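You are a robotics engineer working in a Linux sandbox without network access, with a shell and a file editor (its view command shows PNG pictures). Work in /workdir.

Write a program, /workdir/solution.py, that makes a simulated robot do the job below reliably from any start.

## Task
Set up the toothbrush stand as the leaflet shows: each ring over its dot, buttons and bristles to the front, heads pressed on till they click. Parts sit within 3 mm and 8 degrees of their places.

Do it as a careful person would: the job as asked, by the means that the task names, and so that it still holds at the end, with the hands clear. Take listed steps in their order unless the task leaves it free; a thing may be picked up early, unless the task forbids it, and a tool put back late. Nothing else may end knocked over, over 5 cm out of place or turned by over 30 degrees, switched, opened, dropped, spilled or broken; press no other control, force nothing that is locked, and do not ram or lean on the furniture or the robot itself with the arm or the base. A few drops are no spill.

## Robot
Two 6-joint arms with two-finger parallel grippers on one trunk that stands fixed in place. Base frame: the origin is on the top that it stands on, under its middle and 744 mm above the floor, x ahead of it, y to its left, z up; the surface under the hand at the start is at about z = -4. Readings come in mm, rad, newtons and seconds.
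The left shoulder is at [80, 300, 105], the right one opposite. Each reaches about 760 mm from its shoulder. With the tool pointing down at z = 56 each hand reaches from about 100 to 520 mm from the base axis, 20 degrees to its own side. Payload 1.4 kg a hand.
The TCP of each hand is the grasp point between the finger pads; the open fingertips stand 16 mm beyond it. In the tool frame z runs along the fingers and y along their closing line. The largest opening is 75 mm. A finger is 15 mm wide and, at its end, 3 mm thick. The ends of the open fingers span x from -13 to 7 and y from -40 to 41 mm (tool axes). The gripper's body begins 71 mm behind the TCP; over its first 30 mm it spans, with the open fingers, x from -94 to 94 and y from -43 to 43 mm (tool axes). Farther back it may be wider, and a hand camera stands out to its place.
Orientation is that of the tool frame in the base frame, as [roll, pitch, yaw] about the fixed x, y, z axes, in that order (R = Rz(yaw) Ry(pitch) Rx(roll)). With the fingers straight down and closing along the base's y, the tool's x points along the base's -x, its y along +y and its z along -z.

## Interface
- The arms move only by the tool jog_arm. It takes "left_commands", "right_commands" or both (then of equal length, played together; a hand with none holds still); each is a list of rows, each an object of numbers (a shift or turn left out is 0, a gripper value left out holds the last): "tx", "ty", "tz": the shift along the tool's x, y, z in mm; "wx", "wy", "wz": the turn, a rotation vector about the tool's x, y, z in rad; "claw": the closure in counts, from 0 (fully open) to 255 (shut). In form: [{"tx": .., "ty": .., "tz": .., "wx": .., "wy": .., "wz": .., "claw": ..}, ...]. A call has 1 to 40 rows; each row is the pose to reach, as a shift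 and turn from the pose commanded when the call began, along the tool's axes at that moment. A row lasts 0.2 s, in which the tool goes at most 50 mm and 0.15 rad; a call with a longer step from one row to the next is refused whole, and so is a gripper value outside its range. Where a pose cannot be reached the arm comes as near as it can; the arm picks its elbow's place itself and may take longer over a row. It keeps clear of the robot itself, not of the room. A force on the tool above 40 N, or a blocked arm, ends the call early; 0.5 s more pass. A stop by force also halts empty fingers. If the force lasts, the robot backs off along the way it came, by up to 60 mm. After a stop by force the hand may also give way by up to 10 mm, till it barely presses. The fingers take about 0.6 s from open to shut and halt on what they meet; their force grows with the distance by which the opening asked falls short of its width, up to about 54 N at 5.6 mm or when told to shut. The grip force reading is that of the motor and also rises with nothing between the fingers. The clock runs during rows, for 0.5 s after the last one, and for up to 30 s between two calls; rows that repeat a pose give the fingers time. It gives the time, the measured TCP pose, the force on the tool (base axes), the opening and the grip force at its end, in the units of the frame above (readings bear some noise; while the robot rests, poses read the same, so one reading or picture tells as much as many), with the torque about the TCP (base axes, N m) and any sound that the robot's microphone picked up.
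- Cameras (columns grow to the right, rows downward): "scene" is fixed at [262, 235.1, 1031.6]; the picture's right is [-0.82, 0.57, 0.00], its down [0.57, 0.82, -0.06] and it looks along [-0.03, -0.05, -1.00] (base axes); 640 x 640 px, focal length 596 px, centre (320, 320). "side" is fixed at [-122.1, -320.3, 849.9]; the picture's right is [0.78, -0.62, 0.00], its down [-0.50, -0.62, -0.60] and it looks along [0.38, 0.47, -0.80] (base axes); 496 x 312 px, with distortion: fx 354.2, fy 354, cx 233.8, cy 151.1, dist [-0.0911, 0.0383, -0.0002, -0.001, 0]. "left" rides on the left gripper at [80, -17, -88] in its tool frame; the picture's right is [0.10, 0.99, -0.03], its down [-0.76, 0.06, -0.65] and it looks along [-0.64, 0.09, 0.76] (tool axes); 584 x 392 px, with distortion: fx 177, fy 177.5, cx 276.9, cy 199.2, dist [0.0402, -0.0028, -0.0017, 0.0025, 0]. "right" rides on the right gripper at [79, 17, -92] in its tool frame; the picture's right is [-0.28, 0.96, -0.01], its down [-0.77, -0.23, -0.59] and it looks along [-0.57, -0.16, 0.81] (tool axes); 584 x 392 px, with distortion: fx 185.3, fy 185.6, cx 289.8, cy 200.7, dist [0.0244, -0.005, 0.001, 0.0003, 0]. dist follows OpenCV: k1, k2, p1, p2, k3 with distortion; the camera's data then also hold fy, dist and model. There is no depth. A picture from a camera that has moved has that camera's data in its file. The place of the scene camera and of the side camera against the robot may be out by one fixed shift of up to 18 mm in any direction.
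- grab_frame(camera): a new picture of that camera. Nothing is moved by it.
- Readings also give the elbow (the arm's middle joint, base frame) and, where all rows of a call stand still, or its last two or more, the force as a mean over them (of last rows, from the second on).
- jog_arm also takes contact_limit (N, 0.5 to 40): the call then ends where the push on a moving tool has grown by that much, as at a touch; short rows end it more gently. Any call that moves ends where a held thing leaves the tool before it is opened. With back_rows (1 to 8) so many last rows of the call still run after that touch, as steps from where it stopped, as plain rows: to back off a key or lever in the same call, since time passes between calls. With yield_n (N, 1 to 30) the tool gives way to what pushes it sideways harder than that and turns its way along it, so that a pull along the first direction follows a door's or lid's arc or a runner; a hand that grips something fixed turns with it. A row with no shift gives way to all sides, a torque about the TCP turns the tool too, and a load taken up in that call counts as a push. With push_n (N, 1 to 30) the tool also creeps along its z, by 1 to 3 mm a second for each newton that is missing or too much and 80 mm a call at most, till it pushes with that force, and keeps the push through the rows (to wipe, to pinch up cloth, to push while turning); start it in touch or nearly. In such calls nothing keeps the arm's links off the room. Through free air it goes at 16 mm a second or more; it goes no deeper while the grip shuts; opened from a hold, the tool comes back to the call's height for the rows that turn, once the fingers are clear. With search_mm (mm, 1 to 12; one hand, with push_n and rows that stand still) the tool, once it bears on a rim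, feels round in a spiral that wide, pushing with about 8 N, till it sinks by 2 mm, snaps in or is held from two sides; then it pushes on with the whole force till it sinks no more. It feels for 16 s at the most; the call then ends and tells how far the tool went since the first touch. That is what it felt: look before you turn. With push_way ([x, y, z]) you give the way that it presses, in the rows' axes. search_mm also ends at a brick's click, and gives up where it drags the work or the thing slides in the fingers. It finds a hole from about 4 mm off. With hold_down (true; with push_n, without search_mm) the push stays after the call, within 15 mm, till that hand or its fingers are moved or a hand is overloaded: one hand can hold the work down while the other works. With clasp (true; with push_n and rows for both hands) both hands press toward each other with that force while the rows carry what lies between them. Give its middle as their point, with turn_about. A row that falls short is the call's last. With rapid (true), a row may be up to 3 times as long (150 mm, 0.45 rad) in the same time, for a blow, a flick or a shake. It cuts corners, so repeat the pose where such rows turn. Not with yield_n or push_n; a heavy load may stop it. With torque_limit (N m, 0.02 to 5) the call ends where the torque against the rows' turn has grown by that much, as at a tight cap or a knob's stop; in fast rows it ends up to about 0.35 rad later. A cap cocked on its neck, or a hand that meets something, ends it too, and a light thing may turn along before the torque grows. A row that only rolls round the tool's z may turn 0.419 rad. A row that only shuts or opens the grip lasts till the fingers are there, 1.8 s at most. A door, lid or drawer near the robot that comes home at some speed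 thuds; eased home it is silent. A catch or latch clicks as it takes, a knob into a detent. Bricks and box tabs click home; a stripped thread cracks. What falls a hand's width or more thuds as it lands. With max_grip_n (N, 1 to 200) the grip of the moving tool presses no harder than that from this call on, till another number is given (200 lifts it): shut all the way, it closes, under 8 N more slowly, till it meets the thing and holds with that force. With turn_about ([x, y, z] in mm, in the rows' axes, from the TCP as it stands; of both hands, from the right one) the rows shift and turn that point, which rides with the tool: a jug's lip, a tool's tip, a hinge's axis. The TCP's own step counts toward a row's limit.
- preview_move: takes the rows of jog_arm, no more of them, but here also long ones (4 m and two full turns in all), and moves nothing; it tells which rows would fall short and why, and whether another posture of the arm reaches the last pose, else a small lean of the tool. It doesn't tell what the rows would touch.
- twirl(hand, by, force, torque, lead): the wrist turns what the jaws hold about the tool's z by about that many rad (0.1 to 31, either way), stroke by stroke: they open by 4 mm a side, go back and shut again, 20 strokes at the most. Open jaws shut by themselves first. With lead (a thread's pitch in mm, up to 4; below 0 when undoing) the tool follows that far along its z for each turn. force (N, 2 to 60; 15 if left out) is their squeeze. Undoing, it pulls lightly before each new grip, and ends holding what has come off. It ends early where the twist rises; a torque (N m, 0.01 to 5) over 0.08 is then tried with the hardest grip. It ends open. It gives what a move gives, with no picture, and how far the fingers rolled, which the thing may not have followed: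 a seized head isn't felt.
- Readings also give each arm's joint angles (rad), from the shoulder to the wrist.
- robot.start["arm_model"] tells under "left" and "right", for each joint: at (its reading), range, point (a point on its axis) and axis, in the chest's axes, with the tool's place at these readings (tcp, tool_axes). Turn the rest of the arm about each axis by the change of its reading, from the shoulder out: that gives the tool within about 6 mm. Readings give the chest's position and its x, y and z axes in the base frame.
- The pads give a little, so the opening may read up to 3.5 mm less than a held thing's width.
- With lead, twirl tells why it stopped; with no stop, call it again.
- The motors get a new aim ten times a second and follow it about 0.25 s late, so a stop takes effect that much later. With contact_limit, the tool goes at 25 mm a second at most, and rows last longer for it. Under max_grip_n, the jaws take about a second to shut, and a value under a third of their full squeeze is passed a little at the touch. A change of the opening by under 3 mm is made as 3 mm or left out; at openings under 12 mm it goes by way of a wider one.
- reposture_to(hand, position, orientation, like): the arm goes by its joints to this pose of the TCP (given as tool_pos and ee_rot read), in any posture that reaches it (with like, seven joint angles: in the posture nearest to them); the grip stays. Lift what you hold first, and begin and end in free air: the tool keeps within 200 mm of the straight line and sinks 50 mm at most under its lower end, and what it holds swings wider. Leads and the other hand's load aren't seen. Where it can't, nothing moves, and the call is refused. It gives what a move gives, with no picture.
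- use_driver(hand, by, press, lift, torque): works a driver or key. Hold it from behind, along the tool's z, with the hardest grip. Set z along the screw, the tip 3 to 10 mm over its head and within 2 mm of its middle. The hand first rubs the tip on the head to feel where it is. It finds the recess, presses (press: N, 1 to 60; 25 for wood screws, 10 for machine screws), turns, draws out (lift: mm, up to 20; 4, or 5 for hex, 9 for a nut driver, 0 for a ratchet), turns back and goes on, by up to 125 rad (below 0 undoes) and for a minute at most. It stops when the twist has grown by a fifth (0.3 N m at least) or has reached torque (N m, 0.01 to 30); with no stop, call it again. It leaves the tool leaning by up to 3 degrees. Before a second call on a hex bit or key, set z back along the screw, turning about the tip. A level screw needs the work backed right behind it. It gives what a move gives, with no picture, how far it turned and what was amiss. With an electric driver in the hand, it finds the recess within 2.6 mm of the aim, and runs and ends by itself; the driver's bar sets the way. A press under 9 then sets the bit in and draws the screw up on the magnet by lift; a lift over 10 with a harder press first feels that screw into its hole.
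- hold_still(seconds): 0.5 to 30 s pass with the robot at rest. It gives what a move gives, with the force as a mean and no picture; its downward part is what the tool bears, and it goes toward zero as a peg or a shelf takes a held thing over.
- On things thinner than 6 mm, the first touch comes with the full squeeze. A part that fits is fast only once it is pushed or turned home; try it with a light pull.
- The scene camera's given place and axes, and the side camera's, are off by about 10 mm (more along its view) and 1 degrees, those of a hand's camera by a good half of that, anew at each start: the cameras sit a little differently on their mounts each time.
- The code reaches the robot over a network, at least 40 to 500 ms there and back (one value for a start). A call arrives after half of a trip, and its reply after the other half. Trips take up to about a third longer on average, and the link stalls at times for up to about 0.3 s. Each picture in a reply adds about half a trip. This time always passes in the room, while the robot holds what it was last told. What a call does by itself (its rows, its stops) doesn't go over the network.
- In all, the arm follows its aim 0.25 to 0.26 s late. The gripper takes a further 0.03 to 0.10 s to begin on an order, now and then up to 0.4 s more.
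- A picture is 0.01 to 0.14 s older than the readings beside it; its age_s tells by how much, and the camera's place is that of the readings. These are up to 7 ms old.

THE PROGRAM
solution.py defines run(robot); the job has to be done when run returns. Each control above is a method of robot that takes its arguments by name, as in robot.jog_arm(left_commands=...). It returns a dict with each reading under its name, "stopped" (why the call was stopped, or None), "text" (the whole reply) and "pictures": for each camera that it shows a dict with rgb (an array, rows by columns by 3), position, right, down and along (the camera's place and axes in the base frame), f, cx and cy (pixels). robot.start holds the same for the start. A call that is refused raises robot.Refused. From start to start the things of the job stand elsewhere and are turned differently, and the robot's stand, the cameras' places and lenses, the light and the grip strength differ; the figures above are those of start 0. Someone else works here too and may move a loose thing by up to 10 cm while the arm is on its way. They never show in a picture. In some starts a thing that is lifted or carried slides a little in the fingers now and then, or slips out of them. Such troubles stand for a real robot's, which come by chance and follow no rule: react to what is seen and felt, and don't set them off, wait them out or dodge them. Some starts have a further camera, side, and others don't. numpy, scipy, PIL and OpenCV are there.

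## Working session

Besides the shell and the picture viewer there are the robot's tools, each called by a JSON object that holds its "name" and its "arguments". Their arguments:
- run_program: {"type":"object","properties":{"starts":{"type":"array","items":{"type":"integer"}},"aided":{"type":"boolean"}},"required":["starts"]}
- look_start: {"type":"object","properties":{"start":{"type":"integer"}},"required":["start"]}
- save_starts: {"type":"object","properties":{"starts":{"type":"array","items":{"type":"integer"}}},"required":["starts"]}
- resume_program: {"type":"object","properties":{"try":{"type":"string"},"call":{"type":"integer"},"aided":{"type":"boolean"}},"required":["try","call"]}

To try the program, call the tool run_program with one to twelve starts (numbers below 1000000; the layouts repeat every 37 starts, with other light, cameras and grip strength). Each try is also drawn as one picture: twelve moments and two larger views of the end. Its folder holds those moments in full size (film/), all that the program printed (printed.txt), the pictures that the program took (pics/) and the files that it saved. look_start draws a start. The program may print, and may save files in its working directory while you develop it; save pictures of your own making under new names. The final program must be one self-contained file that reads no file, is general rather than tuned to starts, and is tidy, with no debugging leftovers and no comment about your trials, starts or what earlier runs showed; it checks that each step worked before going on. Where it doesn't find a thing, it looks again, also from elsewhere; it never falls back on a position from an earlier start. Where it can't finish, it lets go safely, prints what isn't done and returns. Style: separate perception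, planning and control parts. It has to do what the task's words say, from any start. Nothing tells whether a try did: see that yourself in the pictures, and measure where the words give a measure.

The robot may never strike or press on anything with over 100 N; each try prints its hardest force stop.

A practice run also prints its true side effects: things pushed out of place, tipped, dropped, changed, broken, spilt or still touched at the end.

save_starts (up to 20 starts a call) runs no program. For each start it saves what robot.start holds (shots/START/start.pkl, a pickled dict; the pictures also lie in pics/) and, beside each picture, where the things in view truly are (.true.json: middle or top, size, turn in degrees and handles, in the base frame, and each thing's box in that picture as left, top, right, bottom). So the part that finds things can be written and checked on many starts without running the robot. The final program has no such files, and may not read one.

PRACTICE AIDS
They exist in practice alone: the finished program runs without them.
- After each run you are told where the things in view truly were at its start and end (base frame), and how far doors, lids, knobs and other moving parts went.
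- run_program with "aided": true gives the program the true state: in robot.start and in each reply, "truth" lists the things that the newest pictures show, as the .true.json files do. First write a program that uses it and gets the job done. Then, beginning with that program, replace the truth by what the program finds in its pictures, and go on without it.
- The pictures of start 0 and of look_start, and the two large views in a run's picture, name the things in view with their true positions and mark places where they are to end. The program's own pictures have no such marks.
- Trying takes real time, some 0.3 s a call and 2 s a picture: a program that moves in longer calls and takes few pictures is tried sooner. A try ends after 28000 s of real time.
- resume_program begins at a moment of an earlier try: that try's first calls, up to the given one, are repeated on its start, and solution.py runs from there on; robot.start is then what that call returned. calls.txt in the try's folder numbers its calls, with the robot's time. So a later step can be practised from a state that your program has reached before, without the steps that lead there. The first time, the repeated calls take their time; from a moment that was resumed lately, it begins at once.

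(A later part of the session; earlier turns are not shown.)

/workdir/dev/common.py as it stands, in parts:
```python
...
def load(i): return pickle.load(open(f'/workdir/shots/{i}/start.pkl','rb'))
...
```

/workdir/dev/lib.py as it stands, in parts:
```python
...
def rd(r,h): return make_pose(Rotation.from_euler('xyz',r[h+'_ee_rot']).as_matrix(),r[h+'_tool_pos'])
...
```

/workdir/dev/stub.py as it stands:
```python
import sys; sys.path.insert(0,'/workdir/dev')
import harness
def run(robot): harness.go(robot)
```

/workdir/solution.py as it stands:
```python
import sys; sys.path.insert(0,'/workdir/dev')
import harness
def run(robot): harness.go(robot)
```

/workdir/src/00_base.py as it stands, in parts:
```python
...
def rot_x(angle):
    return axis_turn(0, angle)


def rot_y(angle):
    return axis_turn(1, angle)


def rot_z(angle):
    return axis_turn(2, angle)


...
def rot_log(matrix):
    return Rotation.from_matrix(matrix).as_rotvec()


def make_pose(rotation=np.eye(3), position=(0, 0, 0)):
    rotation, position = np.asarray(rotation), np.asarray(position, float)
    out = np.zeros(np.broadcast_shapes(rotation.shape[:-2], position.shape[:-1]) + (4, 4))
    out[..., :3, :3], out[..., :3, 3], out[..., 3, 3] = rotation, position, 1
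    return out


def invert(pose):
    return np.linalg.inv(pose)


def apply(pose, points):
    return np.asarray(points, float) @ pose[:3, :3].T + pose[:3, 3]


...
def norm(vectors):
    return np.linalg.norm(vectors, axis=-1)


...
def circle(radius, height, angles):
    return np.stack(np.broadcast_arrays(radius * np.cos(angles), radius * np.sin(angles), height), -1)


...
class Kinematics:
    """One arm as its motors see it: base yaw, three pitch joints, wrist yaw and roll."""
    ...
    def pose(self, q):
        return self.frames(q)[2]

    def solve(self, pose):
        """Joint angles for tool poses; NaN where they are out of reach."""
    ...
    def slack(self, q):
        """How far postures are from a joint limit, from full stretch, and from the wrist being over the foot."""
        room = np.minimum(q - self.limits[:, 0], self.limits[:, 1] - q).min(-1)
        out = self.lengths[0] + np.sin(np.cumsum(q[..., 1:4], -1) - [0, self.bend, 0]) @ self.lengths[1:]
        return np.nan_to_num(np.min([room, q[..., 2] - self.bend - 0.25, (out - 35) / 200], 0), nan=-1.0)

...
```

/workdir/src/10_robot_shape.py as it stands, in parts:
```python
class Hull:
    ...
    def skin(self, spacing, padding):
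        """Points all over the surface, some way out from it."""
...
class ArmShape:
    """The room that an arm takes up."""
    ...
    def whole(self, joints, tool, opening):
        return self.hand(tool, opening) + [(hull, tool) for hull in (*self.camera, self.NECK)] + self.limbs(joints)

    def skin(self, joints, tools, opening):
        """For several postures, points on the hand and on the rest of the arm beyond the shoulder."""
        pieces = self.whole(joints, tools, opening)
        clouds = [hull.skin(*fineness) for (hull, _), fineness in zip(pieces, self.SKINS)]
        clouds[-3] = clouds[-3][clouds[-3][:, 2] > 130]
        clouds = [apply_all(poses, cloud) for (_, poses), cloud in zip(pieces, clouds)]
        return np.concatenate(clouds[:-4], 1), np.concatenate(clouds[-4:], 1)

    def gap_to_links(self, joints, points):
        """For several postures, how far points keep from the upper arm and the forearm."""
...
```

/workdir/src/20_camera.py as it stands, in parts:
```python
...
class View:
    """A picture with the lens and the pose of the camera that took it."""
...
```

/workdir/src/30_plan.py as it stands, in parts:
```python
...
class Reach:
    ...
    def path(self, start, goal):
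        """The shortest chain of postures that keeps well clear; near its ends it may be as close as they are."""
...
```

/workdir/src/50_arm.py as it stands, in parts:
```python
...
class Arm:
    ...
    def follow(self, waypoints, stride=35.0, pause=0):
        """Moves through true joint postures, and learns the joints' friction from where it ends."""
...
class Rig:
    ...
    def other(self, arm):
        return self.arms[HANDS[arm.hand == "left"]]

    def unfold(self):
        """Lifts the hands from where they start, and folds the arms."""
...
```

```bash
cd /workdir && for s in 1 2 4 5 9 20; do echo == $s; grep -E "^[0-9]+ (plan|PRINT|entry|error|down)" runs/018_start$s/log.txt | awk '{ if ($2=="plan") printf "\n%s %s %s %s %s", $1,$4,$5,$6,$7; else if ($2=="entry") printf " e%s",$3; else if ($2=="down") printf " d%s",$3; else if ($2=="error") {$1="";$2="";printf " err%s",$0} else {printf " !! %s", substr($0,1,200)} }'; echo; done
```

```text
== 1

81 handle (right) left 0.51 e0.94 d1.5 err  [-1.49 1.22 1.15] -0.65
112 handle (middle) left 1.11 e0.63 d0.2 err  [ 1.19 -0.12 0.67] 1.04
146 handle (left) left 1.10 e0.69 d0.9 err  [-1.37 -0.87 -0.36] -6.68
169 handle (left) left 0.81 d0.9 err  [-1.7 -1.11 -0.42] 0.21
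193 ring (right) left 2.26 e0.59 d0.9 err  [ 0.71 0.06 -0.43] 150.11
228 ring (middle) left 3.78 !! 230 PRINT teal ring (middle): the left arm was stopped: row 9 (row 9: the arm would meet the robot's body; short by 4.0 mm and 0.0 rad)
235 ring (middle) left 3.82
== 2

77 handle (right) left 0.75 e0.83 d0.9 err  [-0.77 0.83 0.29] 0.96
113 handle (middle) left 1.13 e0.75 d0.8 err  [-1.28 0.04 -0.47] 0.26
142 handle (left) left 1.43 e1.00 d0.9 err  [-1.63 0.14 -0.13] -0.06
173 ring (right) left 2.65 e0.78 d0.6 err  [-0.35 -0.48 -0.59] 149.98
204 ring (middle) left 2.45 e0.83 d1.0 err  [ 0.06 -0.46 0.09] 97.68
232 ring (left) left 2.37 !! 242 PRINT pink ring (left): the fingers missed the pink ring
247 ring (left) left 2.37 !! 256 PRINT pink ring (left): the fingers missed the pink ring
261 head (middle) left 3.18 e0.51 d0.6 err  [-0.19 0.12 -1.24] 1.73
304 head (right) left 6.60 e1.16 d1.2 err  [-0.59 -0.83 10.16] 27.04
333 head (right) left 1.71 d3.2 err  [ 0.11 3.74 12.27] 17.04
386 cover (middle) left 1.40 !! 398 PRINT blue cover (middle): the left arm was stopped: stopped in row 7 (left hand): the held thing left the tool; the commanded pose is now the measured one
403 cover (middle) left 2.20 e0.34 d0.8 err  [ 0.02 0.42 -0.47] -157.60
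433 cover (right) left 2.31 e1.16 d5.1
== 4

79 handle (right) left 0.57 e0.84 d1.0 err  [-1.18 0.21 -0.21] 0.19
108 handle (middle) left 0.67 e1.01 d1.4 err  [-4.56 1.82 0.08] 0.54
139 handle (left) left 0.94 e0.73 d0.9 err  [-0.15 0.38 -0.81] -0.45
171 ring (right) left 2.53 !! 184 PRINT yellow ring (right): the left arm was stopped: stopped in row 12 (left hand): the held thing left the tool; the commanded pose is now the measured one !! 185 PRINT yellow ring (right): none found
190 ring (middle) left 2.74 e0.65 d23.0
== 5

77 handle (right) left 0.57 e0.84 d1.3 err  [-2.9 -0.72 0.35] -0.17
107 handle (middle) left 2.26 e1.12 d0.6 !! 131 PRINT white handle (middle): the left arm was stopped: row 9 (row 9: joint 4 at its end (1 is at the shoulder); short by 5.0 mm and 0.0 rad)
132 handle (middle) left 0.83 d0.5 err  [-0.6 -0.13 -0.69] 0.24
156 handle (left) left 1.18 e0.99 d0.6 !! 179 PRINT white handle (left): the left arm was stopped: row 10 (row 10: joint 4 at its end (1 is at the shoulder); short by 4.0 mm and 0.0 rad)
180 handle (left) left 0.85 d0.6 err  [-3.33 0.33 0.49] 0.81
206 ring (right) left 2.68 e0.96 d0.3 err  [ 1.6 1.02 -0.71] -179.92
236 ring (middle) left 2.94 e0.65 d1.0 err  [0.04 0.56 1.42] 112.58
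265 ring (left) left 2.55 e0.80 d0.8 err  [ 1.02 -0.35 -0.29] 157.44
293 head (left) left 3.44 e0.50 d0.6 err  [ 0.51 0.25 -1.07] 0.69
341 head (middle) left inf !! 341 PRINT white head (middle): no grip
346 head (middle) left inf !! 346 PRINT white head (middle): no grip
351 head (right) left inf !! 351 PRINT white head (right): no grip
356 head (right) left inf !! 356 PRINT white head (right): no grip
361 cover (left) left 2.34 e0.97 d27.5
== 9

82 handle (right) left 0.59 e0.95 d0.8 err  [-2.07 -0.68 -0.28] -0.35
111 handle (middle) left 1.04 e0.71 d0.4 err  [-1.81 0.31 0.12] 0.01
140 handle (left) left 0.99 e0.82 d0.7 err  [-1.71 0.23 -0.62] -0.96
170 ring (right) left 2.46 e0.98 d0.8 err  [0.33 0.84 1.27] -165.21
200 ring (middle) left 2.51 e0.66 d0.9 err  [ 0.5 -0.25 0.96] 157.42
229 ring (left) left 2.42 e0.38 d0.8 err  [0.32 0.35 2.05] -149.97
261 head (left) left 3.40 e0.91 d1.8 err  [-0.14 1.11 2.5 ] -2.31
310 head (middle) right 1.44 !! 320 PRINT white head (middle): the right arm was stopped: row 2 (row 2: the arm would meet the robot's body; short by 8.0 mm and 0.017 rad) !! 323 PRINT white head (middle): the right arm was stopped: row 1 (row 1: the arm would meet the robot's body; short by 25.0 mm and 0.052 rad) !! 326 PRINT white head (right): the right arm was stopped: row 1 (row 1: the arm would meet the robot's body; short by 28.0 mm and 0.052 rad) !! 329 PRINT white head (right): the right arm was stopped: row 1 (row 1: the arm would meet the robot's body; short by 33.0 mm and 0.07 rad) !! 332 PRINT blue cover (left): the right arm was stopped: row 1 (row 1: the arm would meet the robot's body; short by 31.0 mm and 0.07 rad) !! 335 PRINT blue cover (left): the right arm was stopped: row 1 (row 1: the arm would meet the robot's body; short by 32.0 mm and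 0.07 rad) !! 338 PRINT mint cup (right): the right arm was stopped: row 1 (row 1: the arm would meet the robot's body; short by 31.0 mm and 0.07 rad) !! 341 PRINT mint cup (right): the right arm was stopped: row 1 (row 1: the arm would meet the robot's body; short by 31.0 mm and 0.07 rad) !! 344 PRINT mint cup (left): the right arm was stopped: row 1 (row 1: the arm would meet the robot's body; short by 33.0 mm and 0.052 rad) !! 347 PRINT mint cup (left): the right arm was stopped: row 1 (row 1: the arm would meet the robot's body; short by 32.0 mm and 0.052 rad)
== 20

80 handle (right) right 0.83 e0.58 d1.0 err  [-1.63 0.15 0.3 ] -0.75
112 handle (middle) left 7.05 e1.06 d1.9 !! 138 PRINT white handle (middle): there is no clear way for the arm
139 handle (middle) left 9.19 d1.3 err  [-1.67 2.55 0.62] -59.75
166 handle (left) left 5.91 e0.76 d1.0 err  [-0.54 -0.3 0.32] 90.01
199 handle (left) left 6.57 d0.9 err  [-0.21 0.52 1.07] 52.10
222 handle (left) left 4.35 d0.7 err  [0.06 1.01 0.12] -0.12
254 ring (right) left inf !! 254 PRINT yellow ring (right): no grip
259 ring (right) left inf !! 259 PRINT yellow ring (right): no grip
265 ring (left) left inf !! 265 PRINT pink ring (left): no grip
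270 ring (left) left inf !! 270 PRINT pink ring (left): no grip
275 cup (left) left 4.25 e0.91 d1.1 err  [0.25 0.86 0.93] 172.34
307 cup (right) right 1.07 e1.00 d0.8 err  [-0.43 -0.39 -0.09] 75.05
```

```bash
cd /workdir && grep -E "^(1[0-3][0-9]) " runs/018_start4/log.txt | cut -c1-170; echo; grep -E "^(2[89][0-9]|3[0-3][0-9]) " runs/018_start5/log.txt | grep -v "  press" | cut -c1-170; echo; for s in 1 2 4 5 9 20; do echo == $s; grep -E "^[0-9]+ (at grip|lifted|hover|released|inspected)" runs/018_start$s/log.txt | sed -E 's/^([0-9]+) (at grip|lifted|hover|released|inspected) [a-z]+ ([a-z]+) .*\{d(\[[^]]*\]).*/\2 \3 \4/' | awk '{ if ($1=="at") printf "\n%s", $3; $1="";$2=""; if ($3 ~ /^[a-z]/) $3=""; printf " |%s",$0 }' | tr -s ' '; echo; done
```

```text
100 released white handle [267   1  97] y171 t0 s0.72 {d[-0.1 -0.1  0.7] dy-0 t0}
104 inspect white handle [267   1  97] y171 t0 s0.72 {d[-0.1 -0.1  0.7] dy-0 t0}
104 inspected white handle [267   1  96] y171 t0 s0.57 {d[ 0.2 -0.1  0.2] dy0 t0}
104 error [-1.18  0.21 -0.21] 0.19
108 study white handle [338 338  79] y-120 t0 s0.71 {d[-0.3  0.9  0.5] dy1 t0}
108 studied white handle [338 338  79] y-120 t0 s0.69 {d[-0.3  0.9  0.2] dy1 t0}
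108 plan white handle (middle) left 0.67
111 standoff white handle [338 338  79] y-120 t0 s0.69 {d[-0.3  0.9  0.2] dy1 t0}
114 at grip white handle [338 338  79] y-120 t0 s0.69 {d[-0.3  0.9  0.2] dy1 t0} 0.62 [-0.5 -0.3  1.3]
115 gripped 21.80 25.18 [-0.4  0.6  3.3]
117 lifted white handle [336 338 102] y-120 t1 s0.69 {d[-0.6  1.   0.3] dy0 t1} 21.80 [ 0.  -0.4 -1.8]
119 hover white handle [272  54 126] y171 t1 s0.69 {d[-0.2 -0.2  0.9] dy-0 t1} 21.70 [ 0.2  1.4 -1.5]
123 entry 1.01
128 down 1.4 white handle [275  53  97] y171 t0 s0.69 {d[1.  0.6 0.1] dy-0 t1} 21.70 [-0.7  0.1 -0.9]
131 released white handle [275  53  97] y171 t0 s0.69 {d[0.  0.6 1.1] dy-0 t0}
135 inspect white handle [275  53  97] y171 t0 s0.69 {d[0.  0.6 1.1] dy-0 t0}
135 inspected white handle [278  50  96] y172 t1 s0.46 {d[ 2.7 -1.6  0.5] dy1 t0}
135 error [-4.56  1.82  0.08] 0.54
139 study white handle [406 327  79] y17 t0 s0.75 {d[0.2 1.  0.1] dy16 t0}
139 studied white handle [406 327  79] y2 t0 s0.74 {d[0.4 1.1 0. ] dy1 t0}
139 plan white handle (left) left 0.94

282 down 0.8 pink ring [338 159 149] y-32 t0 s0.71 {d[-3.2  0.6  2.4] t0} 19.30 [-0.4  1.  -1.1]
285 released pink ring [338 159 149] y-32 t0 s0.71 {d[-1.2 -0.4  3.4] t0}
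289 inspect pink ring [338 159 149] y-32 t0 s0.71 {d[-1.2 -0.4  3.4] t0}
289 inspected pink ring [337 158 149] y-32 t0 s0.93 {d[-1.8 -0.8  2.9] t0}
289 error [ 1.02 -0.35 -0.29] 157.44
293 study white head [ 386 -200   42] y176 t0 s0.79 {d[-0.2  1.3  3.1] dy-2 t0}
293 studied white head [ 386 -200   42] y179 t0 s0.69 {d[-0.1  1.   3.1] dy1 t0}
293 plan white head (left) left 3.44
297 standoff white head [ 386 -200   42] y179 t0 s0.69 {d[-0.1  1.   3.1] dy1 t0}
305 at grip white head [ 386 -200   42] y179 t0 s0.69 {d[-0.1  1.   3.1] dy1 t0} 1.51 [ 1.8 -2.6  0. ]
306 gripped 12.80 14.27 [ 0.5 -1.7  0.3]
308 lifted white head [ 387 -198   67] y179 t0 s0.69 {d[-0.   0.6  1.8] dy-1 t2} 12.80 [-2.5  2.6 -0.1]
310 hover white head [336 159 219] y170 t0 s0.69 {d[-1.6 -0.   2.7] dy-1 t1} 12.80 [ 0.7 -1.8  1.7]
314 entry 0.50
317 down 0.6 white head [338 159 199] y170 t0 s0.69 {d[-1.8  0.8  2.5] dy-1 t2} 12.60 [ 1.  -0.1  1.5]
324 HEARD snap None
330 pressed white head [338 159 189] y171 t0 s0.69 {d[-1.7  0.8  2.5] dy-0 t1} 12.60 [ 0.9 -0.2  0.3]
333 released white head [338 159 189] y171 t0 s0.69 {d[ 1.3 -0.2  3.5] dy-0 t1}
337 inspect white head [338 159 189] y171 t0 s0.69 {d[ 1.3 -0.2  3.5] dy-0 t1}
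337 inspected white head [338 158 188] y171 t0 s0.60 {d[ 0.6 -1.1  2. ] dy0 t1}
337 error [ 0.51  0.25 -1.07] 0.69

== 1

handle | [-3.2 0.8 -0.1] | [-3.7 0.5 0.4] | [ 0. -1.7 -0.2] | [ 0.1 -1.2 0. ] | [ 0.3 -1.9 1.3]
handle | [-2.6 1. -0.2] | [-2.9 -0.9 0.5] | [-0.3 -0.4 -0.2] | [-1.9 -1.2 0.1] | [-2.3 -1.4 0.8]
handle | [-2.9 0.9 -0.4] | [-2.7 0.4 0.3] | [-2.6 0.2 0.1] | [-1.2 0.6 0.5] | [ 0. 0.4 -0.2]
handle | [ 0. 0.4 -0.2] | [-1. -1.3 -0.2] | [-1. -0.4 0.6] | [ 0.1 0.5 -0.3]
ring | [-1.8 0.2 0.4] | [-1.4 1.3 1.3] | [-0.9 -0.1 0.3] | [-0.1 -1. 0.6] | [-0.1 -1. 0.7]
== 2

handle | [-0.5 -0.3 1.1] | [-0.6 -0.4 1. ] | [-0.3 -1.6 0.7] | [-0.2 -0.2 1.3] | [ 0. -0.6 1.3]
handle | [-0.1 -0.5 0.9] | [-0.3 0.6 0.4] | [-0.8 -0.5 -0.1] | [ 0.1 -0.5 0. ] | [ 1.2 -0.3 0.5]
handle | [0.4 0.2 0.2] | [-0.9 -0.2 -0.8] | [0.3 0.4 0.4] | [ 0.3 -0.5 1.9] | [ 1.2 -0.7 0.8]
ring | [-0.2 -0.2 1.5] | [-0. -0.4 1.1] | [-0.3 0. 2.5] | [ 0.3 -1.3 2.3] | [ 0.3 -0.3 1.2]
ring | [-1.2 -0.2 1.4] | [0. 0.3 1. ] | [-0.7 -0. 1.3] | [ 1.3 -0.4 0.9] | [0.2 0.1 1.1]
ring | [-55.6 45.1 1.6]
ring | [-55.6 45.1 1.6]
head | [ 0.8 -0.6 1.7] | [ 1.4 -1. 2.4] | [0.9 0.5 2. ] | [ 1.8 -0.5 1.5] | [ 2.1 -0.2 0.4]
head | [1.2 0.1 1.1] | [3.1 0.3 2.2] | [1.9 0.1 2.5] | [1.6 0. 2.3] | [1.7 1.3 2.5]
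head | [1.7 1.3 2.5] | [1.1 1.3 2.4] | [3.4 3.6 5.4] | [3.3 2.9 5.6]
cover | [-0.8 -0.1 0.1] | [ 1.6 -0.2 0.2]
cover | [-0. 0.4 0.1] | [-0.6 -0. 0.5] | [-0.3 0.4 0.3] | [ 0.3 -1.2 1.8] | [ 0.9 -0.6 1.1]
cover | [-0.2 -0.4 0.4] | [ 0.2 -0.1 0.8] | [1.1 0.9 0.6]
== 4

handle | [0. 0.6 1. ] | [ 0.4 -0.1 1.2] | [0.6 0.3 0.4] | [-0.1 -0.1 0.7] | [ 0.2 -0.1 0.2]
handle | [-0.3 0.9 0.2] | [-0.6 1. 0.3] | [-0.2 -0.2 0.9] | [0. 0.6 1.1] | [ 2.7 -1.6 0.5]
handle | [0.4 1.1 0. ] | [-0.8 0.7 -1.1] | [ 0.3 -0.2 -0.9] | [-1.1 0.1 -0.9] | [-0.6 0.5 -0.4]
ring | [0. 0.7 1. ] | [0.1 0. 0.9]
ring | [-0.7 1. 0.9] | [-0.5 0.9 0.9] | [-0.3 0.1 -0.3]
== 5

handle | [-3.5 0.1 2.3] | [-4. -0.2 2.3] | [-2.5 -0.6 2.6] | [-2.5 -0.3 2. ] | [-0.6 0.1 2.2]
handle | [-3.5 -0.2 1.1] | [-3. 0.3 1. ] | [-3.6 -0.9 1.9]
handle | [-3.1 -1.4 1.3] | [-1.8 -1.3 1.9] | [-2.5 0.6 1.3] | [-1.9 -0.1 1.1]
handle | [-2.3 0.8 0.7] | [-2.4 -0. 1.6] | [-3.2 0.3 2.4]
handle | [-3.2 0.1 2.4] | [-2.3 1. 2.1] | [-3.5 -0.4 2.3] | [-0.4 -1.2 2.3]
ring | [-3.3 -0.1 2.1] | [-3.8 0.7 1.9] | [-2.3 1.6 2.1] | [0.8 0.6 2.7] | [-0.9 -0.4 2.3]
ring | [-3.6 0.5 1.8] | [-3.4 0.1 1.6] | [-2.6 0.6 2.8] | [-2.6 -0. 3.7] | [-2.7 -1.1 3.4]
ring | [-3.4 0.2 2.3] | [-3.8 -0.6 1.5] | [-3.5 1. 2.9] | [-1.2 -0.4 3.4] | [-1.8 -0.8 2.9]
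head | [-0.1 1. 3.1] | [-0. 0.6 1.8] | [-1.6 -0. 2.7] | [ 1.3 -0.2 3.5] | [ 0.6 -1.1 2. ]
cover | [-1.1 0.1 2.1] | [-0.4 1.6 2.2] | [-3.9 1.3 1.7]
== 9

handle | [-1.4 0.4 1.3] | [-2.2 -1.1 1.3] | [-2. -0.7 1.9] | [-2.2 0. 2.2] | [-0.3 0.5 1.1]
handle | [-2.3 0.4 1.2] | [-3.3 0.3 1.4] | [-2.3 -1.5 1.3] | [-3.6 -0.1 1.1] | [-1.7 -0.7 1.5]
handle | [-1.6 0. 1.2] | [-2.8 0.5 0.9] | [-1.8 -0.5 1.9] | [-1.7 -0.9 1.6] | [-0.9 -0.6 0.8]
ring | [-2.2 -0.5 2.1] | [-2.2 0.5 2. ] | [-1.3 0.5 1.2] | [-1.1 -0. 2.4] | [-1.5 -0.3 3.1]
ring | [-2.2 -0.3 1.9] | [-2.2 -0.3 1.4] | [-1.3 0.8 1.5] | [-0.4 -0.4 3.4] | [-1. -0.4 3.2]
ring | [-2.4 -0.3 2.1] | [-2.3 -0.2 2. ] | [-2.1 0.6 1.5] | [-1.8 0. 2.7] | [-2.1 -0.1 3.5]
head | [0.5 0.5 2.2] | [-0.8 1.3 2.5] | [-1.1 0.5 2.8] | [-0.7 -1.4 2.1] | [-0.4 -1.6 3. ]
head | [-0. -0.7 1.8]
== 20

handle | [0.8 1.1 1.3] | [0.1 0.5 1. ] | [-0.4 0.7 1.7] | [-1.1 0.5 1.7] | [-0.2 0.4 2.1]
handle | [0.8 0.9 1.7] | [0.5 0.4 0.6] | [-0.1 0.7 -0.8] | [-0.8 0.6 0.3]
handle | [-0.8 0.6 0.3] | [-0.2 0.4 0.2] | [-0.8 0.6 1.9] | [ 0. -0.6 2.4]
handle | [0.1 0.6 1.3] | [0.7 2.3 0.1] | [-0.7 0.8 1.4] | [-1.9 0. 2.3] | [-1.3 0.6 2.2]
handle | [-1.3 0.6 2.2] | [-0.8 1.1 2.9] | [-1.3 0.8 2.5] | [-0.8 0.4 2.9]
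handle | [-0.8 0.4 2.9] | [0.6 0.7 3. ] | [-0.8 0.5 2.5] | [-0.8 -0.6 2. ]
cup | [-0.4 -0.1 0.6] | [ 0.8 -1. -0.3] | [-0.4 -0.3 2.3] | [-0.5 -0.5 1.4] | [-1. -0.7 2. ]
cup | [-0.6 -0.6 0.9] | [-0.3 -0.6 0.3] | [-2.1 -1. 1.6] | [-2.3 -1.1 1. ] | [-1.7 -0.6 0.9]
```

```bash
cd /workdir && cat > dev/probe.py <<'EOF'
import sys; sys.path.insert(0,'/workdir/dev')
from harness import *
def run(robot):
    rig=Rig(robot); rig.unfold(); rg=np.random.default_rng(1); out=[]
    for h in HANDS:
        A=rig.arms[h]; O=rig.other(A); O.follow([ASIDE*MIRRORS[O.hand]*[.7,1,1,1,1,1]]); A.follow([READY]); K=A.kinematics; n=0
        while n<(330 if h=='left' else 130):
            s=1 if h=='left' else -1
            az=s*rg.uniform(-2.0,1.7); R=rot_z(az)@rot_y(np.pi-rg.uniform(-.7,1.4))@rot_x(rg.normal(0,.4))@rot_z(rg.uniform(-2.6,2.6)*rg.uniform()**.5); z=rg.choice([15,30,60,100,170,230])
            if rg.uniform()<.65: P=K.base*[1,1,0]+circle(np.linspace(330,40,40),z,az)
            else:
                r=rg.uniform(180,450); a=s*np.linspace(-.7,-1.9,40); P=K.base*[1,1,0]+circle(r,z,a); R=rot_z(a-az)@R
            T=make_pose(R,P); Q=K.solve(T); ok=K.slack(Q)>0.02
            if ok.sum()<12: continue
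            i=ok.argmax(); j=i+np.logical_and.accumulate(ok[i:]).sum(); T,Q=T[i:j],Q[i:j]
            if len(T)<12: continue
            st=invert(K.pose(A.command))@T
            rows=[dict(zip(("tx","ty","tz","wx","wy","wz"),r)) for r in np.hstack([st[:,:3,3],rot_log(st[:,:3,:3])]).tolist()]
            try: r=robot.preview_move(**{h+'_commands':rows})
            except robot.Refused as e: print('ref',e); continue
            n+=1; out.append((h,Q,r['text']))
            if n<3 and h=='left': print({k:str(v)[:400] for k,v in r.items()})
    pickle.dump((dict(robot.start),out),open('probe.pkl','wb'))
EOF
cp dev/probe.py solution.py
```

```text
(no output)
```

{"name": "run_program", "arguments": {"starts": [1], "aided": true}}

```text
start 1: the program ran to its end; ended at 123 s after 472 calls; force stops 0; side effects: none; picture: runs/019_start1/film.png
truly, at the start (base frame, mm): toothbrush handle middle [136.0, 474.0, 78.0], turned 79.0 degrees; pink ring middle [232.0, 404.0, 8.0], turned 146.0 degrees; brush cover middle [126.0, -64.0, 8.0], turned -10.0 degrees; toothbrush handle middle [206.0, 492.0, 78.0], turned -111.0 degrees; teal ring middle [150.0, 363.0, 8.0], turned 141.0 degrees; brush cover middle [245.0, -196.0, 8.0], turned -86.0 degrees; toothbrush handle middle [276.0, 510.0, 78.0], turned 144.0 degrees; yellow ring middle [298.0, 402.0, 8.0], turned -159.0 degrees; brush cover middle [465.0, 46.0, 17.0], turned 176.0 degrees; mint rinsing cup middle [393.0, 217.0, 41.0], turned -118.0 degrees; mint rinsing cup middle [416.0, 148.0, 41.0], turned 122.0 degrees; brush head middle [277.0, -100.0, 39.0], turned -120.0 degrees; brush head middle [364.0, -77.0, 39.0], turned -99.0 degrees; brush head middle [429.0, -63.0, 39.0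], turned -61.0 degrees; blue pyjama shorts middle [430.0, -331.0, 28.0], its own corners (two of the hem, then the upper outer ends) [[432.0, -379.0, -4.0], [545.0, -344.0, -4.0], [531.0, -235.0, 0.0], [380.0, -247.0, -2.0]], the middle of its top edge [499.0, -291.0, -4.0], 19% lying open; toothbrush work board middle [412.0, 232.0, 6.0], turned -76.0 degrees
truly, at the end (base frame, mm): toothbrush handle middle [136.0, 474.0, 78.0], turned 79.0 degrees; pink ring middle [232.0, 404.0, 8.0], turned 146.0 degrees; brush cover middle [126.0, -64.0, 8.0], turned -10.0 degrees; toothbrush handle middle [206.0, 492.0, 78.0], turned -111.0 degrees; teal ring middle [150.0, 363.0, 8.0], turned 141.0 degrees; brush cover middle [245.0, -196.0, 8.0], turned -86.0 degrees; toothbrush handle middle [276.0, 510.0, 78.0], turned 144.0 degrees; yellow ring middle [298.0, 402.0, 8.0], turned -159.0 degrees; brush cover middle [465.0, 46.0, 17.0], turned 176.0 degrees; mint rinsing cup middle [393.0, 217.0, 41.0], turned -118.0 degrees; mint rinsing cup middle [416.0, 148.0, 41.0], turned 122.0 degrees; brush head middle [277.0, -100.0, 39.0], turned -120.0 degrees; brush head middle [364.0, -77.0, 39.0], turned -99.0 degrees; brush head middle [429.0, -63.0, 39.0], turned -61.0 degrees; blue pyjama shorts middle [429.0, -331.0, 26.0], its own corners (two of the hem, then the upper outer ends) [[432.0, -379.0, -4.0], [545.0, -344.0, -4.0], [531.0, -235.0, -1.0], [380.0, -248.0, -2.0]], the middle of its top edge [499.0, -290.0, -4.0], 19% lying open; orange coupling middle [156.0, 659.0, 12.0], turned -85.0 degrees
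{'stopped': 'None', 'text': "left hand would fall short: row 38, 39, 40 (row 38: the arm would meet the robot's body; short by 7.0 mm and 0.017 rad; no clear posture reaches the last pose from here)", 'left hand would fall short': "row 38, 39, 40 (row 38: the arm would meet the robot's body; short by 7.0 mm and 0.017 rad; no clear posture reaches the last pose from here)", 'truth': "[{'name': 'toothbrush handle', 'centre': [136.0, 474.0, 78.0], 'size': [26.0, 26.0, 148.0], 'yaw': 79.0, 'tilt': 0, 'foot_top_z': [4.0, 152.0]}, {'name': 'pink ring', 'centre': [232.0, 404.0, 8.0], 'size': [21.0, 20.0, 9.0], 'yaw': 146.0, 'tilt': 0, 'foot_top_z': [4.0, 12.0]}, {'name': 'brush cover', 'centre': [126.0, -64.0, 8.0], 'size': [23.0, 23.0, 27.0], 'yaw': -10.0, 'tilt': 0, 'foot_top_z': ", 'pictures': '{}'}
{'stopped': 'None', 'text': "left hand would fall short: row 38, 39, 40 (row 38: the arm would meet the robot's body; short by 7.0 mm and 0.0 rad; no clear posture reaches the last pose from here)", 'left hand would fall short': "row 38, 39, 40 (row 38: the arm would meet the robot's body; short by 7.0 mm and 0.0 rad; no clear posture reaches the last pose from here)", 'truth': "[{'name': 'toothbrush handle', 'centre': [136.0, 474.0, 78.0], 'size': [26.0, 26.0, 148.0], 'yaw': 79.0, 'tilt': 0, 'foot_top_z': [4.0, 152.0]}, {'name': 'pink ring', 'centre': [232.0, 404.0, 8.0], 'size': [21.0, 20.0, 9.0], 'yaw': 146.0, 'tilt': 0, 'foot_top_z': [4.0, 12.0]}, {'name': 'brush cover', 'centre': [126.0, -64.0, 8.0], 'size': [23.0, 23.0, 27.0], 'yaw': -10.0, 'tilt': 0, 'foot_top_z': ", 'pictures': '{}'}
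```

```bash
cd /workdir && cp dev/stub.py solution.py && cd dev && cat > t43.py <<'EOF'
from lib import *
import re,collections
s,out=pickle.load(open('/workdir/runs/019_start1/probe.pkl','rb')); K={h:Kinematics(s,h) for h in HANDS}; SH={h:ArmShape(K[h],invert(rd(s,h))@View(h,s['pictures'][h]).pose) for h in HANDS}
B=[];OK=[];c=collections.Counter()
for h,Q,t in out:
    m=re.search(r'\(row (\d+): ([^;]*); short by ([\d.]+)',t)
    if not m: OK.append((h,Q[-1])); c['ok']+=1; continue
    k=int(m[1])-1; c[m[2],k==0]+=1
    if k>0 and 'body' in m[2]: B.append((h,Q[k-1],Q[k],float(m[3]),abs(Q[k,0]-Q[k-1,0])>.025))
def feats(h,q):
    P=[apply(p,hh.skin(6,0)) for hh,p in SH[h].whole(q,K[h].pose(q),14)]; G=dict(fing=np.vstack(P[:6]),palm=P[6],cam=np.vstack(P[7:9]),neck=P[9],up=P[10],fore=P[11],link=P[12]); b=K[h].base
    d=lambda X,c,top:np.hypot(norm(X[:,:2]-c),np.maximum(X[:,2]-top,0))
    return {n:(d(X,b[:2],105).min(),d(X,[0,0],2000).min()) for n,X in G.items() if n!='up'}
if __name__=='__main__':
    print(c); print(K['left'].base,K['left'].lengths)
    for h,q0,q1,sh,arc in B[:70]:
        f=feats(h,q0); T=K[h].pose(q0); print(h[0],'A' if arc else ' ',q0.round(1),T[:3,3].round(),'base',' '.join('%s%3.0f'%(n[0],v[0]) for n,v in f.items()),'mast %3.0f'%min(v[1] for v in f.values()),'links %.0f'%SH[h].gap_to_links(q0[None],SH[h].skin(q0[None],T[None],14)[0])[0])
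EOF
python3 t43.py
```

```text
Counter({("the arm would meet the robot's body", False): 265, 'ok': 106, ("the arm would meet the robot's body", True): 49, ('the arm would meet the other arm', False): 18, ('joint 4 at its end (1 is at the shoulder)', True): 15, ('joint 6 at its end (1 is at the shoulder)', True): 2, ('joint 4, 6 at its end (1 is at the shoulder)', True): 1, ('joint 6 at its end (1 is at the shoulder)', False): 1, ('joint 4 at its end (1 is at the shoulder)', False): 1, ('joint 2 at its end (1 is at the shoulder)', True): 1, ('the arm would meet the other arm', True): 1})
[ 60.  299.9 105.2] (np.float64(20.00099997500125), np.float64(264.0613943763836), np.float64(252.22598993759547), np.float64(74.03142854664107))
l A [-2.  -0.9  2.6  0.2 -0.   1.3] [ -8.  18. 230.] base f244 p216 c217 n177 f156 l177 mast   7 links 71
l   [-0.2 -0.2  2.6  1.1 -0.1 -0.7] [119. 280.  15.] base f 48 p 58 c 81 n 90 f171 l120 mast 188 links -4
l A [ 2.1 -1.   2.6  1.2  0.7 -0.4] [130. 417. 100.] base f 71 p 54 c 94 n 74 f145 l 90 mast 171 links 1
l A [-0.4 -1.   2.8  1.  -0.9 -1.3] [193. 355.  30.] base f 77 p 52 c 75 n 51 f103 l 56 mast 240 links 0
l A [ 1.3 -1.3  2.7  0.5  0.4 -0. ] [178. 475. 170.] base f164 p142 c 60 n128 f121 l126 mast  24 links -6
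l A [-2.3 -0.6  2.7  0.4 -0.4  1.2] [-12.  64.  60.] base f177 p151 c158 n130 f132 l137 mast  49 links 63
l A [-0.4 -0.6  2.8  0.4  0.6  0.4] [193. 155.  15.] base f143 p121 c 36 n102 f110 l109 mast 229 links 11
l A [ 1.9 -0.8  2.5  1.1  0.6  0. ] [114. 442. 100.] base f110 p104 c 50 n125 f168 l135 mast 127 links -21
l   [0.1 0.3 2.3 1.3 0.8 0.3] [175. 213.  60.] base f122 p120 c 82 n153 f214 l177 mast 257 links -32
l A [-1.4 -0.   2.3  0.3  0.2  1.3] [126. -35.  30.] base f279 p257 c261 n237 f204 l240 mast  28 links 74
l A [-0.9 -1.   3.   0.4 -0.7  0.4] [240. 277.  30.] base f114 p 89 c 46 n 63 f 68 l 61 mast 201 links 8
l   [-0.6 -0.7  2.8  0.5  0.  -0.4] [220. 174.  30.] base f150 p130 c 69 n118 f124 l124 mast 202 links 16
l A [-1.7  0.1  2.1  0.5  0.   1.1] [ 52. -78.  60.] base f317 p296 c281 n290 f229 l298 mast   1 links 72
l A [-1.6  0.   1.4  1.3 -0.3 -1.1] [ 73. -34. 230.] base f326 p317 c326 n343 f220 l364 mast   8 links 73
l A [-1.8 -1.3  2.7  0.5 -0.5 -0.1] [ 93.  91. 170.] base f164 p143 c 61 n132 f126 l131 mast 112 links -6
l   [-0.5  0.2  2.2  1.5  0.5  1. ] [124. 214.  60.] base f 96 p117 c 98 n152 f218 l187 mast 197 links 24
l   [ 0.7 -0.2  2.6  1.1 -0.1 -0.6] [114. 332.  15.] base f 49 p 59 c 69 n 90 f168 l117 mast 225 links -2
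l   [-0.4 -0.7  2.4  1.2  0.1 -0.1] [175. 242. 100.] base f116 p116 c 52 n144 f190 l162 mast 254 links -24
l A [-1.1 -0.8  2.4  1.4  0.4  1. ] [ 59. 215. 100.] base f 63 p 67 c 67 n102 f181 l137 mast 145 links 4
l   [-1.7 -0.2  2.3  1.2 -0.3 -0.1] [ 84. 173.  60.] base f120 p129 c 67 n158 f204 l177 mast  47 links -25
l   [ 1.7 -0.9  2.6  1.1 -0.2 -1.3] [ 59. 429.  60.] base f 81 p 70 c116 n 85 f153 l105 mast  95 links 5
l   [ 0.1 -0.5  2.6  1.2  0.2  1.7] [155. 329.  30.] base f 69 p 60 c117 n 80 f160 l104 mast 254 links -5
l A [ 0.4 -0.3  2.6  1.1 -0.1  0.9] [115. 383.  30.] base f 73 p 65 c104 n 90 f168 l118 mast 222 links 1
l A [ 0.7 -0.6  2.7  1.   0.4 -0.5] [182. 292.  30.] base f 72 p 58 c 81 n 80 f139 l 94 mast 172 links -6
l   [ 0.6 -0.1  2.3  1.2  0.3  0.2] [185. 335.  60.] base f121 p134 c 73 n164 f209 l183 mast 248 links -22
l A [ 1.  -0.4  2.5  1.1 -0.3  0.5] [ 49. 429.  60.] base f 92 p 84 c 78 n111 f178 l137 mast 173 links 9
l   [ 0.8 -0.6  2.5  1.1  0.4  0.9] [166. 361.  60.] base f 85 p 78 c 57 n104 f170 l128 mast 157 links 3
l A [ 0.2 -0.7  2.4  1.3  0.5  0. ] [151. 244. 100.] base f 76 p 73 c 71 n104 f177 l132 mast 238 links -25
l   [ 0.9 -0.7  2.8  0.3  0.1  0.8] [185. 479.  15.] base f154 p129 c108 n103 f112 l114 mast 131 links 57
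l A [-0.9 -0.5  2.8  0.6  0.5 -1. ] [ 74. 119.  15.] base f122 p100 c123 n101 f125 l110 mast 125 links 43
l A [-1.7  0.2  2.2 -0.  -0.  -1. ] [ -30. -131.   60.] base f369 p342 c331 n289 f223 l268 mast   1 links 72
l   [ 1.  -0.9  2.9  0.4  0.4  0.9] [204. 455.  30.] base f142 p115 c111 n 84 f 95 l 93 mast 103 links 52
l   [-1.  -0.5  2.3  1.4  0.1 -0.3] [ 75. 217. 100.] base f 72 p 86 c103 n122 f196 l158 mast 174 links 4
l A [ 0.8 -1.1  2.9  0.6 -0.6 -0.4] [107. 460.  30.] base f109 p 85 c 35 n 66 f 89 l 73 mast 126 links -1
l   [-1.7 -0.   2.7 -0.4 -0.8  0.2] [131.  -7.  15.] base f256 p231 c153 n178 f143 l140 mast  21 links 61
l A [ 0.9 -0.4  2.7  0.6 -0.9  0.2] [ 48. 503.  60.] base f148 p132 c 49 n138 f149 l142 mast 185 links -11
l   [-1.2  0.3  1.7  1.2  0.9  0.6] [ 44. -22. 100.] base f298 p293 c196 n315 f235 l319 mast  33 links 66
l   [-0.5 -0.2  2.5  1.3  0.1  1.2] [129. 289.  30.] base f 55 p 61 c115 n 90 f179 l125 mast 215 links -3
l A [-1.7  0.2  2.1  0.2 -0.4  0.7] [ 99. -88.  30.] base f331 p309 c243 n284 f226 l279 mast   1 links 65
l A [ 1.9 -1.1  2.5  0.9  0.7  0.1] [112. 474. 170.] base f153 p142 c 35 n160 f167 l156 mast 113 links -17
l A [-1.4 -0.   2.8 -0.9 -0.5 -0.6] [186. -48.  60.] base f296 p265 c252 n181 f127 l119 mast  43 links 71
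l   [ 0.8 -0.2  2.5  0.9 -0.2  0.5] [108. 428.  15.] base f111 p104 c 59 n130 f176 l146 mast 217 links 1
l   [ 1.  -1.   3.   0.4  0.5  1.7] [211. 448.  15.] base f134 p106 c118 n 58 f 64 l 60 mast  88 links 51
l A [ 0.7  0.   3.  -0.1  1.3 -0.6] [245. 236.  30.] base f126 p100 c 55 n 95 f 90 l 91 mast 249 links 10
l A [-0.1 -1.   2.9  0.3  1.  -0.2] [209. 150. 100.] base f149 p124 c 52 n 95 f 86 l 89 mast 224 links 10
l A [ 2.2 -0.3  2.7  1.   0.9 -0.2] [128. 435.  60.] base f 86 p 66 c 69 n 85 f141 l 90 mast 223 links -6
l A [-1.9 -0.5  2.3  0.6 -0.2  0.9] [ 36.   9. 170.] base f239 p219 c182 n227 f201 l239 mast   1 links 69
l   [-1.4 -0.1  2.3  1.3 -0.1 -0.5] [ 77. 172.  60.] base f118 p125 c105 n159 f212 l189 mast  69 links 35
l   [-0.5 -1.1  2.4  1.   0.2  0.3] [196. 218. 170.] base f139 p136 c 44 n157 f180 l168 mast 232 links -15
l   [-1.  -0.6  2.6  1.   0.  -0.4] [101. 193.  30.] base f 87 p 82 c 53 n104 f158 l119 mast 178 links -2
l   [ 1.  -0.1  2.3  1.5  0.3  1.4] [112. 367.  60.] base f 69 p 88 c129 n123 f205 l164 mast 254 links 17
l A [-1.3 -0.1  2.7 -0.7  0.2 -0.5] [112. -89. 100.] base f327 p298 c243 n211 f153 l151 mast  33 links 70
l   [ 0.5 -0.1  2.2  1.4 -0.4 -0.1] [119. 406. 100.] base f110 p119 c 97 n154 f214 l188 mast 249 links -24
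l   [-0.   0.   2.4  1.4  0.  -0.3] [125. 276.  60.] base f 54 p 88 c100 n123 f202 l159 mast 239 links 3
l   [-0.1 -1.   2.7  0.6 -0.3 -0.2] [271. 313. 100.] base f154 p135 c 58 n134 f136 l136 mast 269 links -6
l   [-0.8  0.1  2.4  0.9 -0.7  0.1] [238. 265.  30.] base f150 p144 c 54 n168 f196 l176 mast 201 links -14
l A [ 1.3 -0.7  2.4  1.4 -0.1  0.4] [ 54. 384. 100.] base f 66 p 73 c 82 n109 f186 l146 mast 113 links -9
l   [ 0.1 -0.2  2.4  1.3  0.2  0.6] [152. 293.  60.] base f 81 p 95 c 74 n129 f199 l160 mast 259 links -4
l A [-0.5 -0.3  2.7  0.6  0.6 -0.2] [132. 142.  15.] base f129 p118 c 53 n132 f148 l136 mast 178 links -1
l A [-1.4 -0.1  2.3  0.3  0.4  0.1] [ 63. -30.  60.] base f281 p262 c170 n248 f207 l248 mast  42 links 69
l   [-0.1 -0.1  2.5  1.2  0.   0.6] [128. 316.  30.] base f 54 p 67 c 74 n102 f185 l136 mast 268 links 2
l   [ 0.9 -0.   2.4  1.2 -0.6 -1.1] [ 87. 419.  30.] base f107 p102 c100 n132 f197 l158 mast 261 links 37
l   [-1.4 -0.3  2.4  1.2  0.   0.7] [ 97. 184.  60.] base f101 p 97 c 91 n131 f196 l163 mast  88 links 27
l A [-1.7  0.2  1.7  1.  -0.1  0.3] [ 42. -37. 100.] base f310 p304 c206 n326 f232 l333 mast   1 links 71
l A [ 0.8 -0.6  2.6  1.2  0.3 -0.8] [174. 300.  60.] base f 71 p 61 c113 n 82 f162 l110 mast 162 links 0
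l A [-1.7  0.2  1.9  1.5 -0.2  0.6] [ 96. 118. 100.] base f171 p183 c191 n219 f235 l256 mast   1 links 53
l A [-1.2  0.1  2.2  0.8  0.8  1. ] [71. 30. 30.] base f226 p212 c165 n231 f219 l241 mast  46 links 73
l   [-1.7 -0.   2.1  1.3 -0.5 -0. ] [111. 126. 100.] base f167 p167 c117 n198 f225 l223 mast   7 links 6
l A [-1.5  0.7  1.4  1.3  0.3  0. ] [ 53. -33.  15.] base f324 p337 c243 n364 f233 l373 mast  47 links 69
l   [ 1.4 -1.   2.9  0.   0.1  0. ] [121. 548. 100.] base f191 p164 c100 n100 f 83 l 88 mast  61 links 48
```

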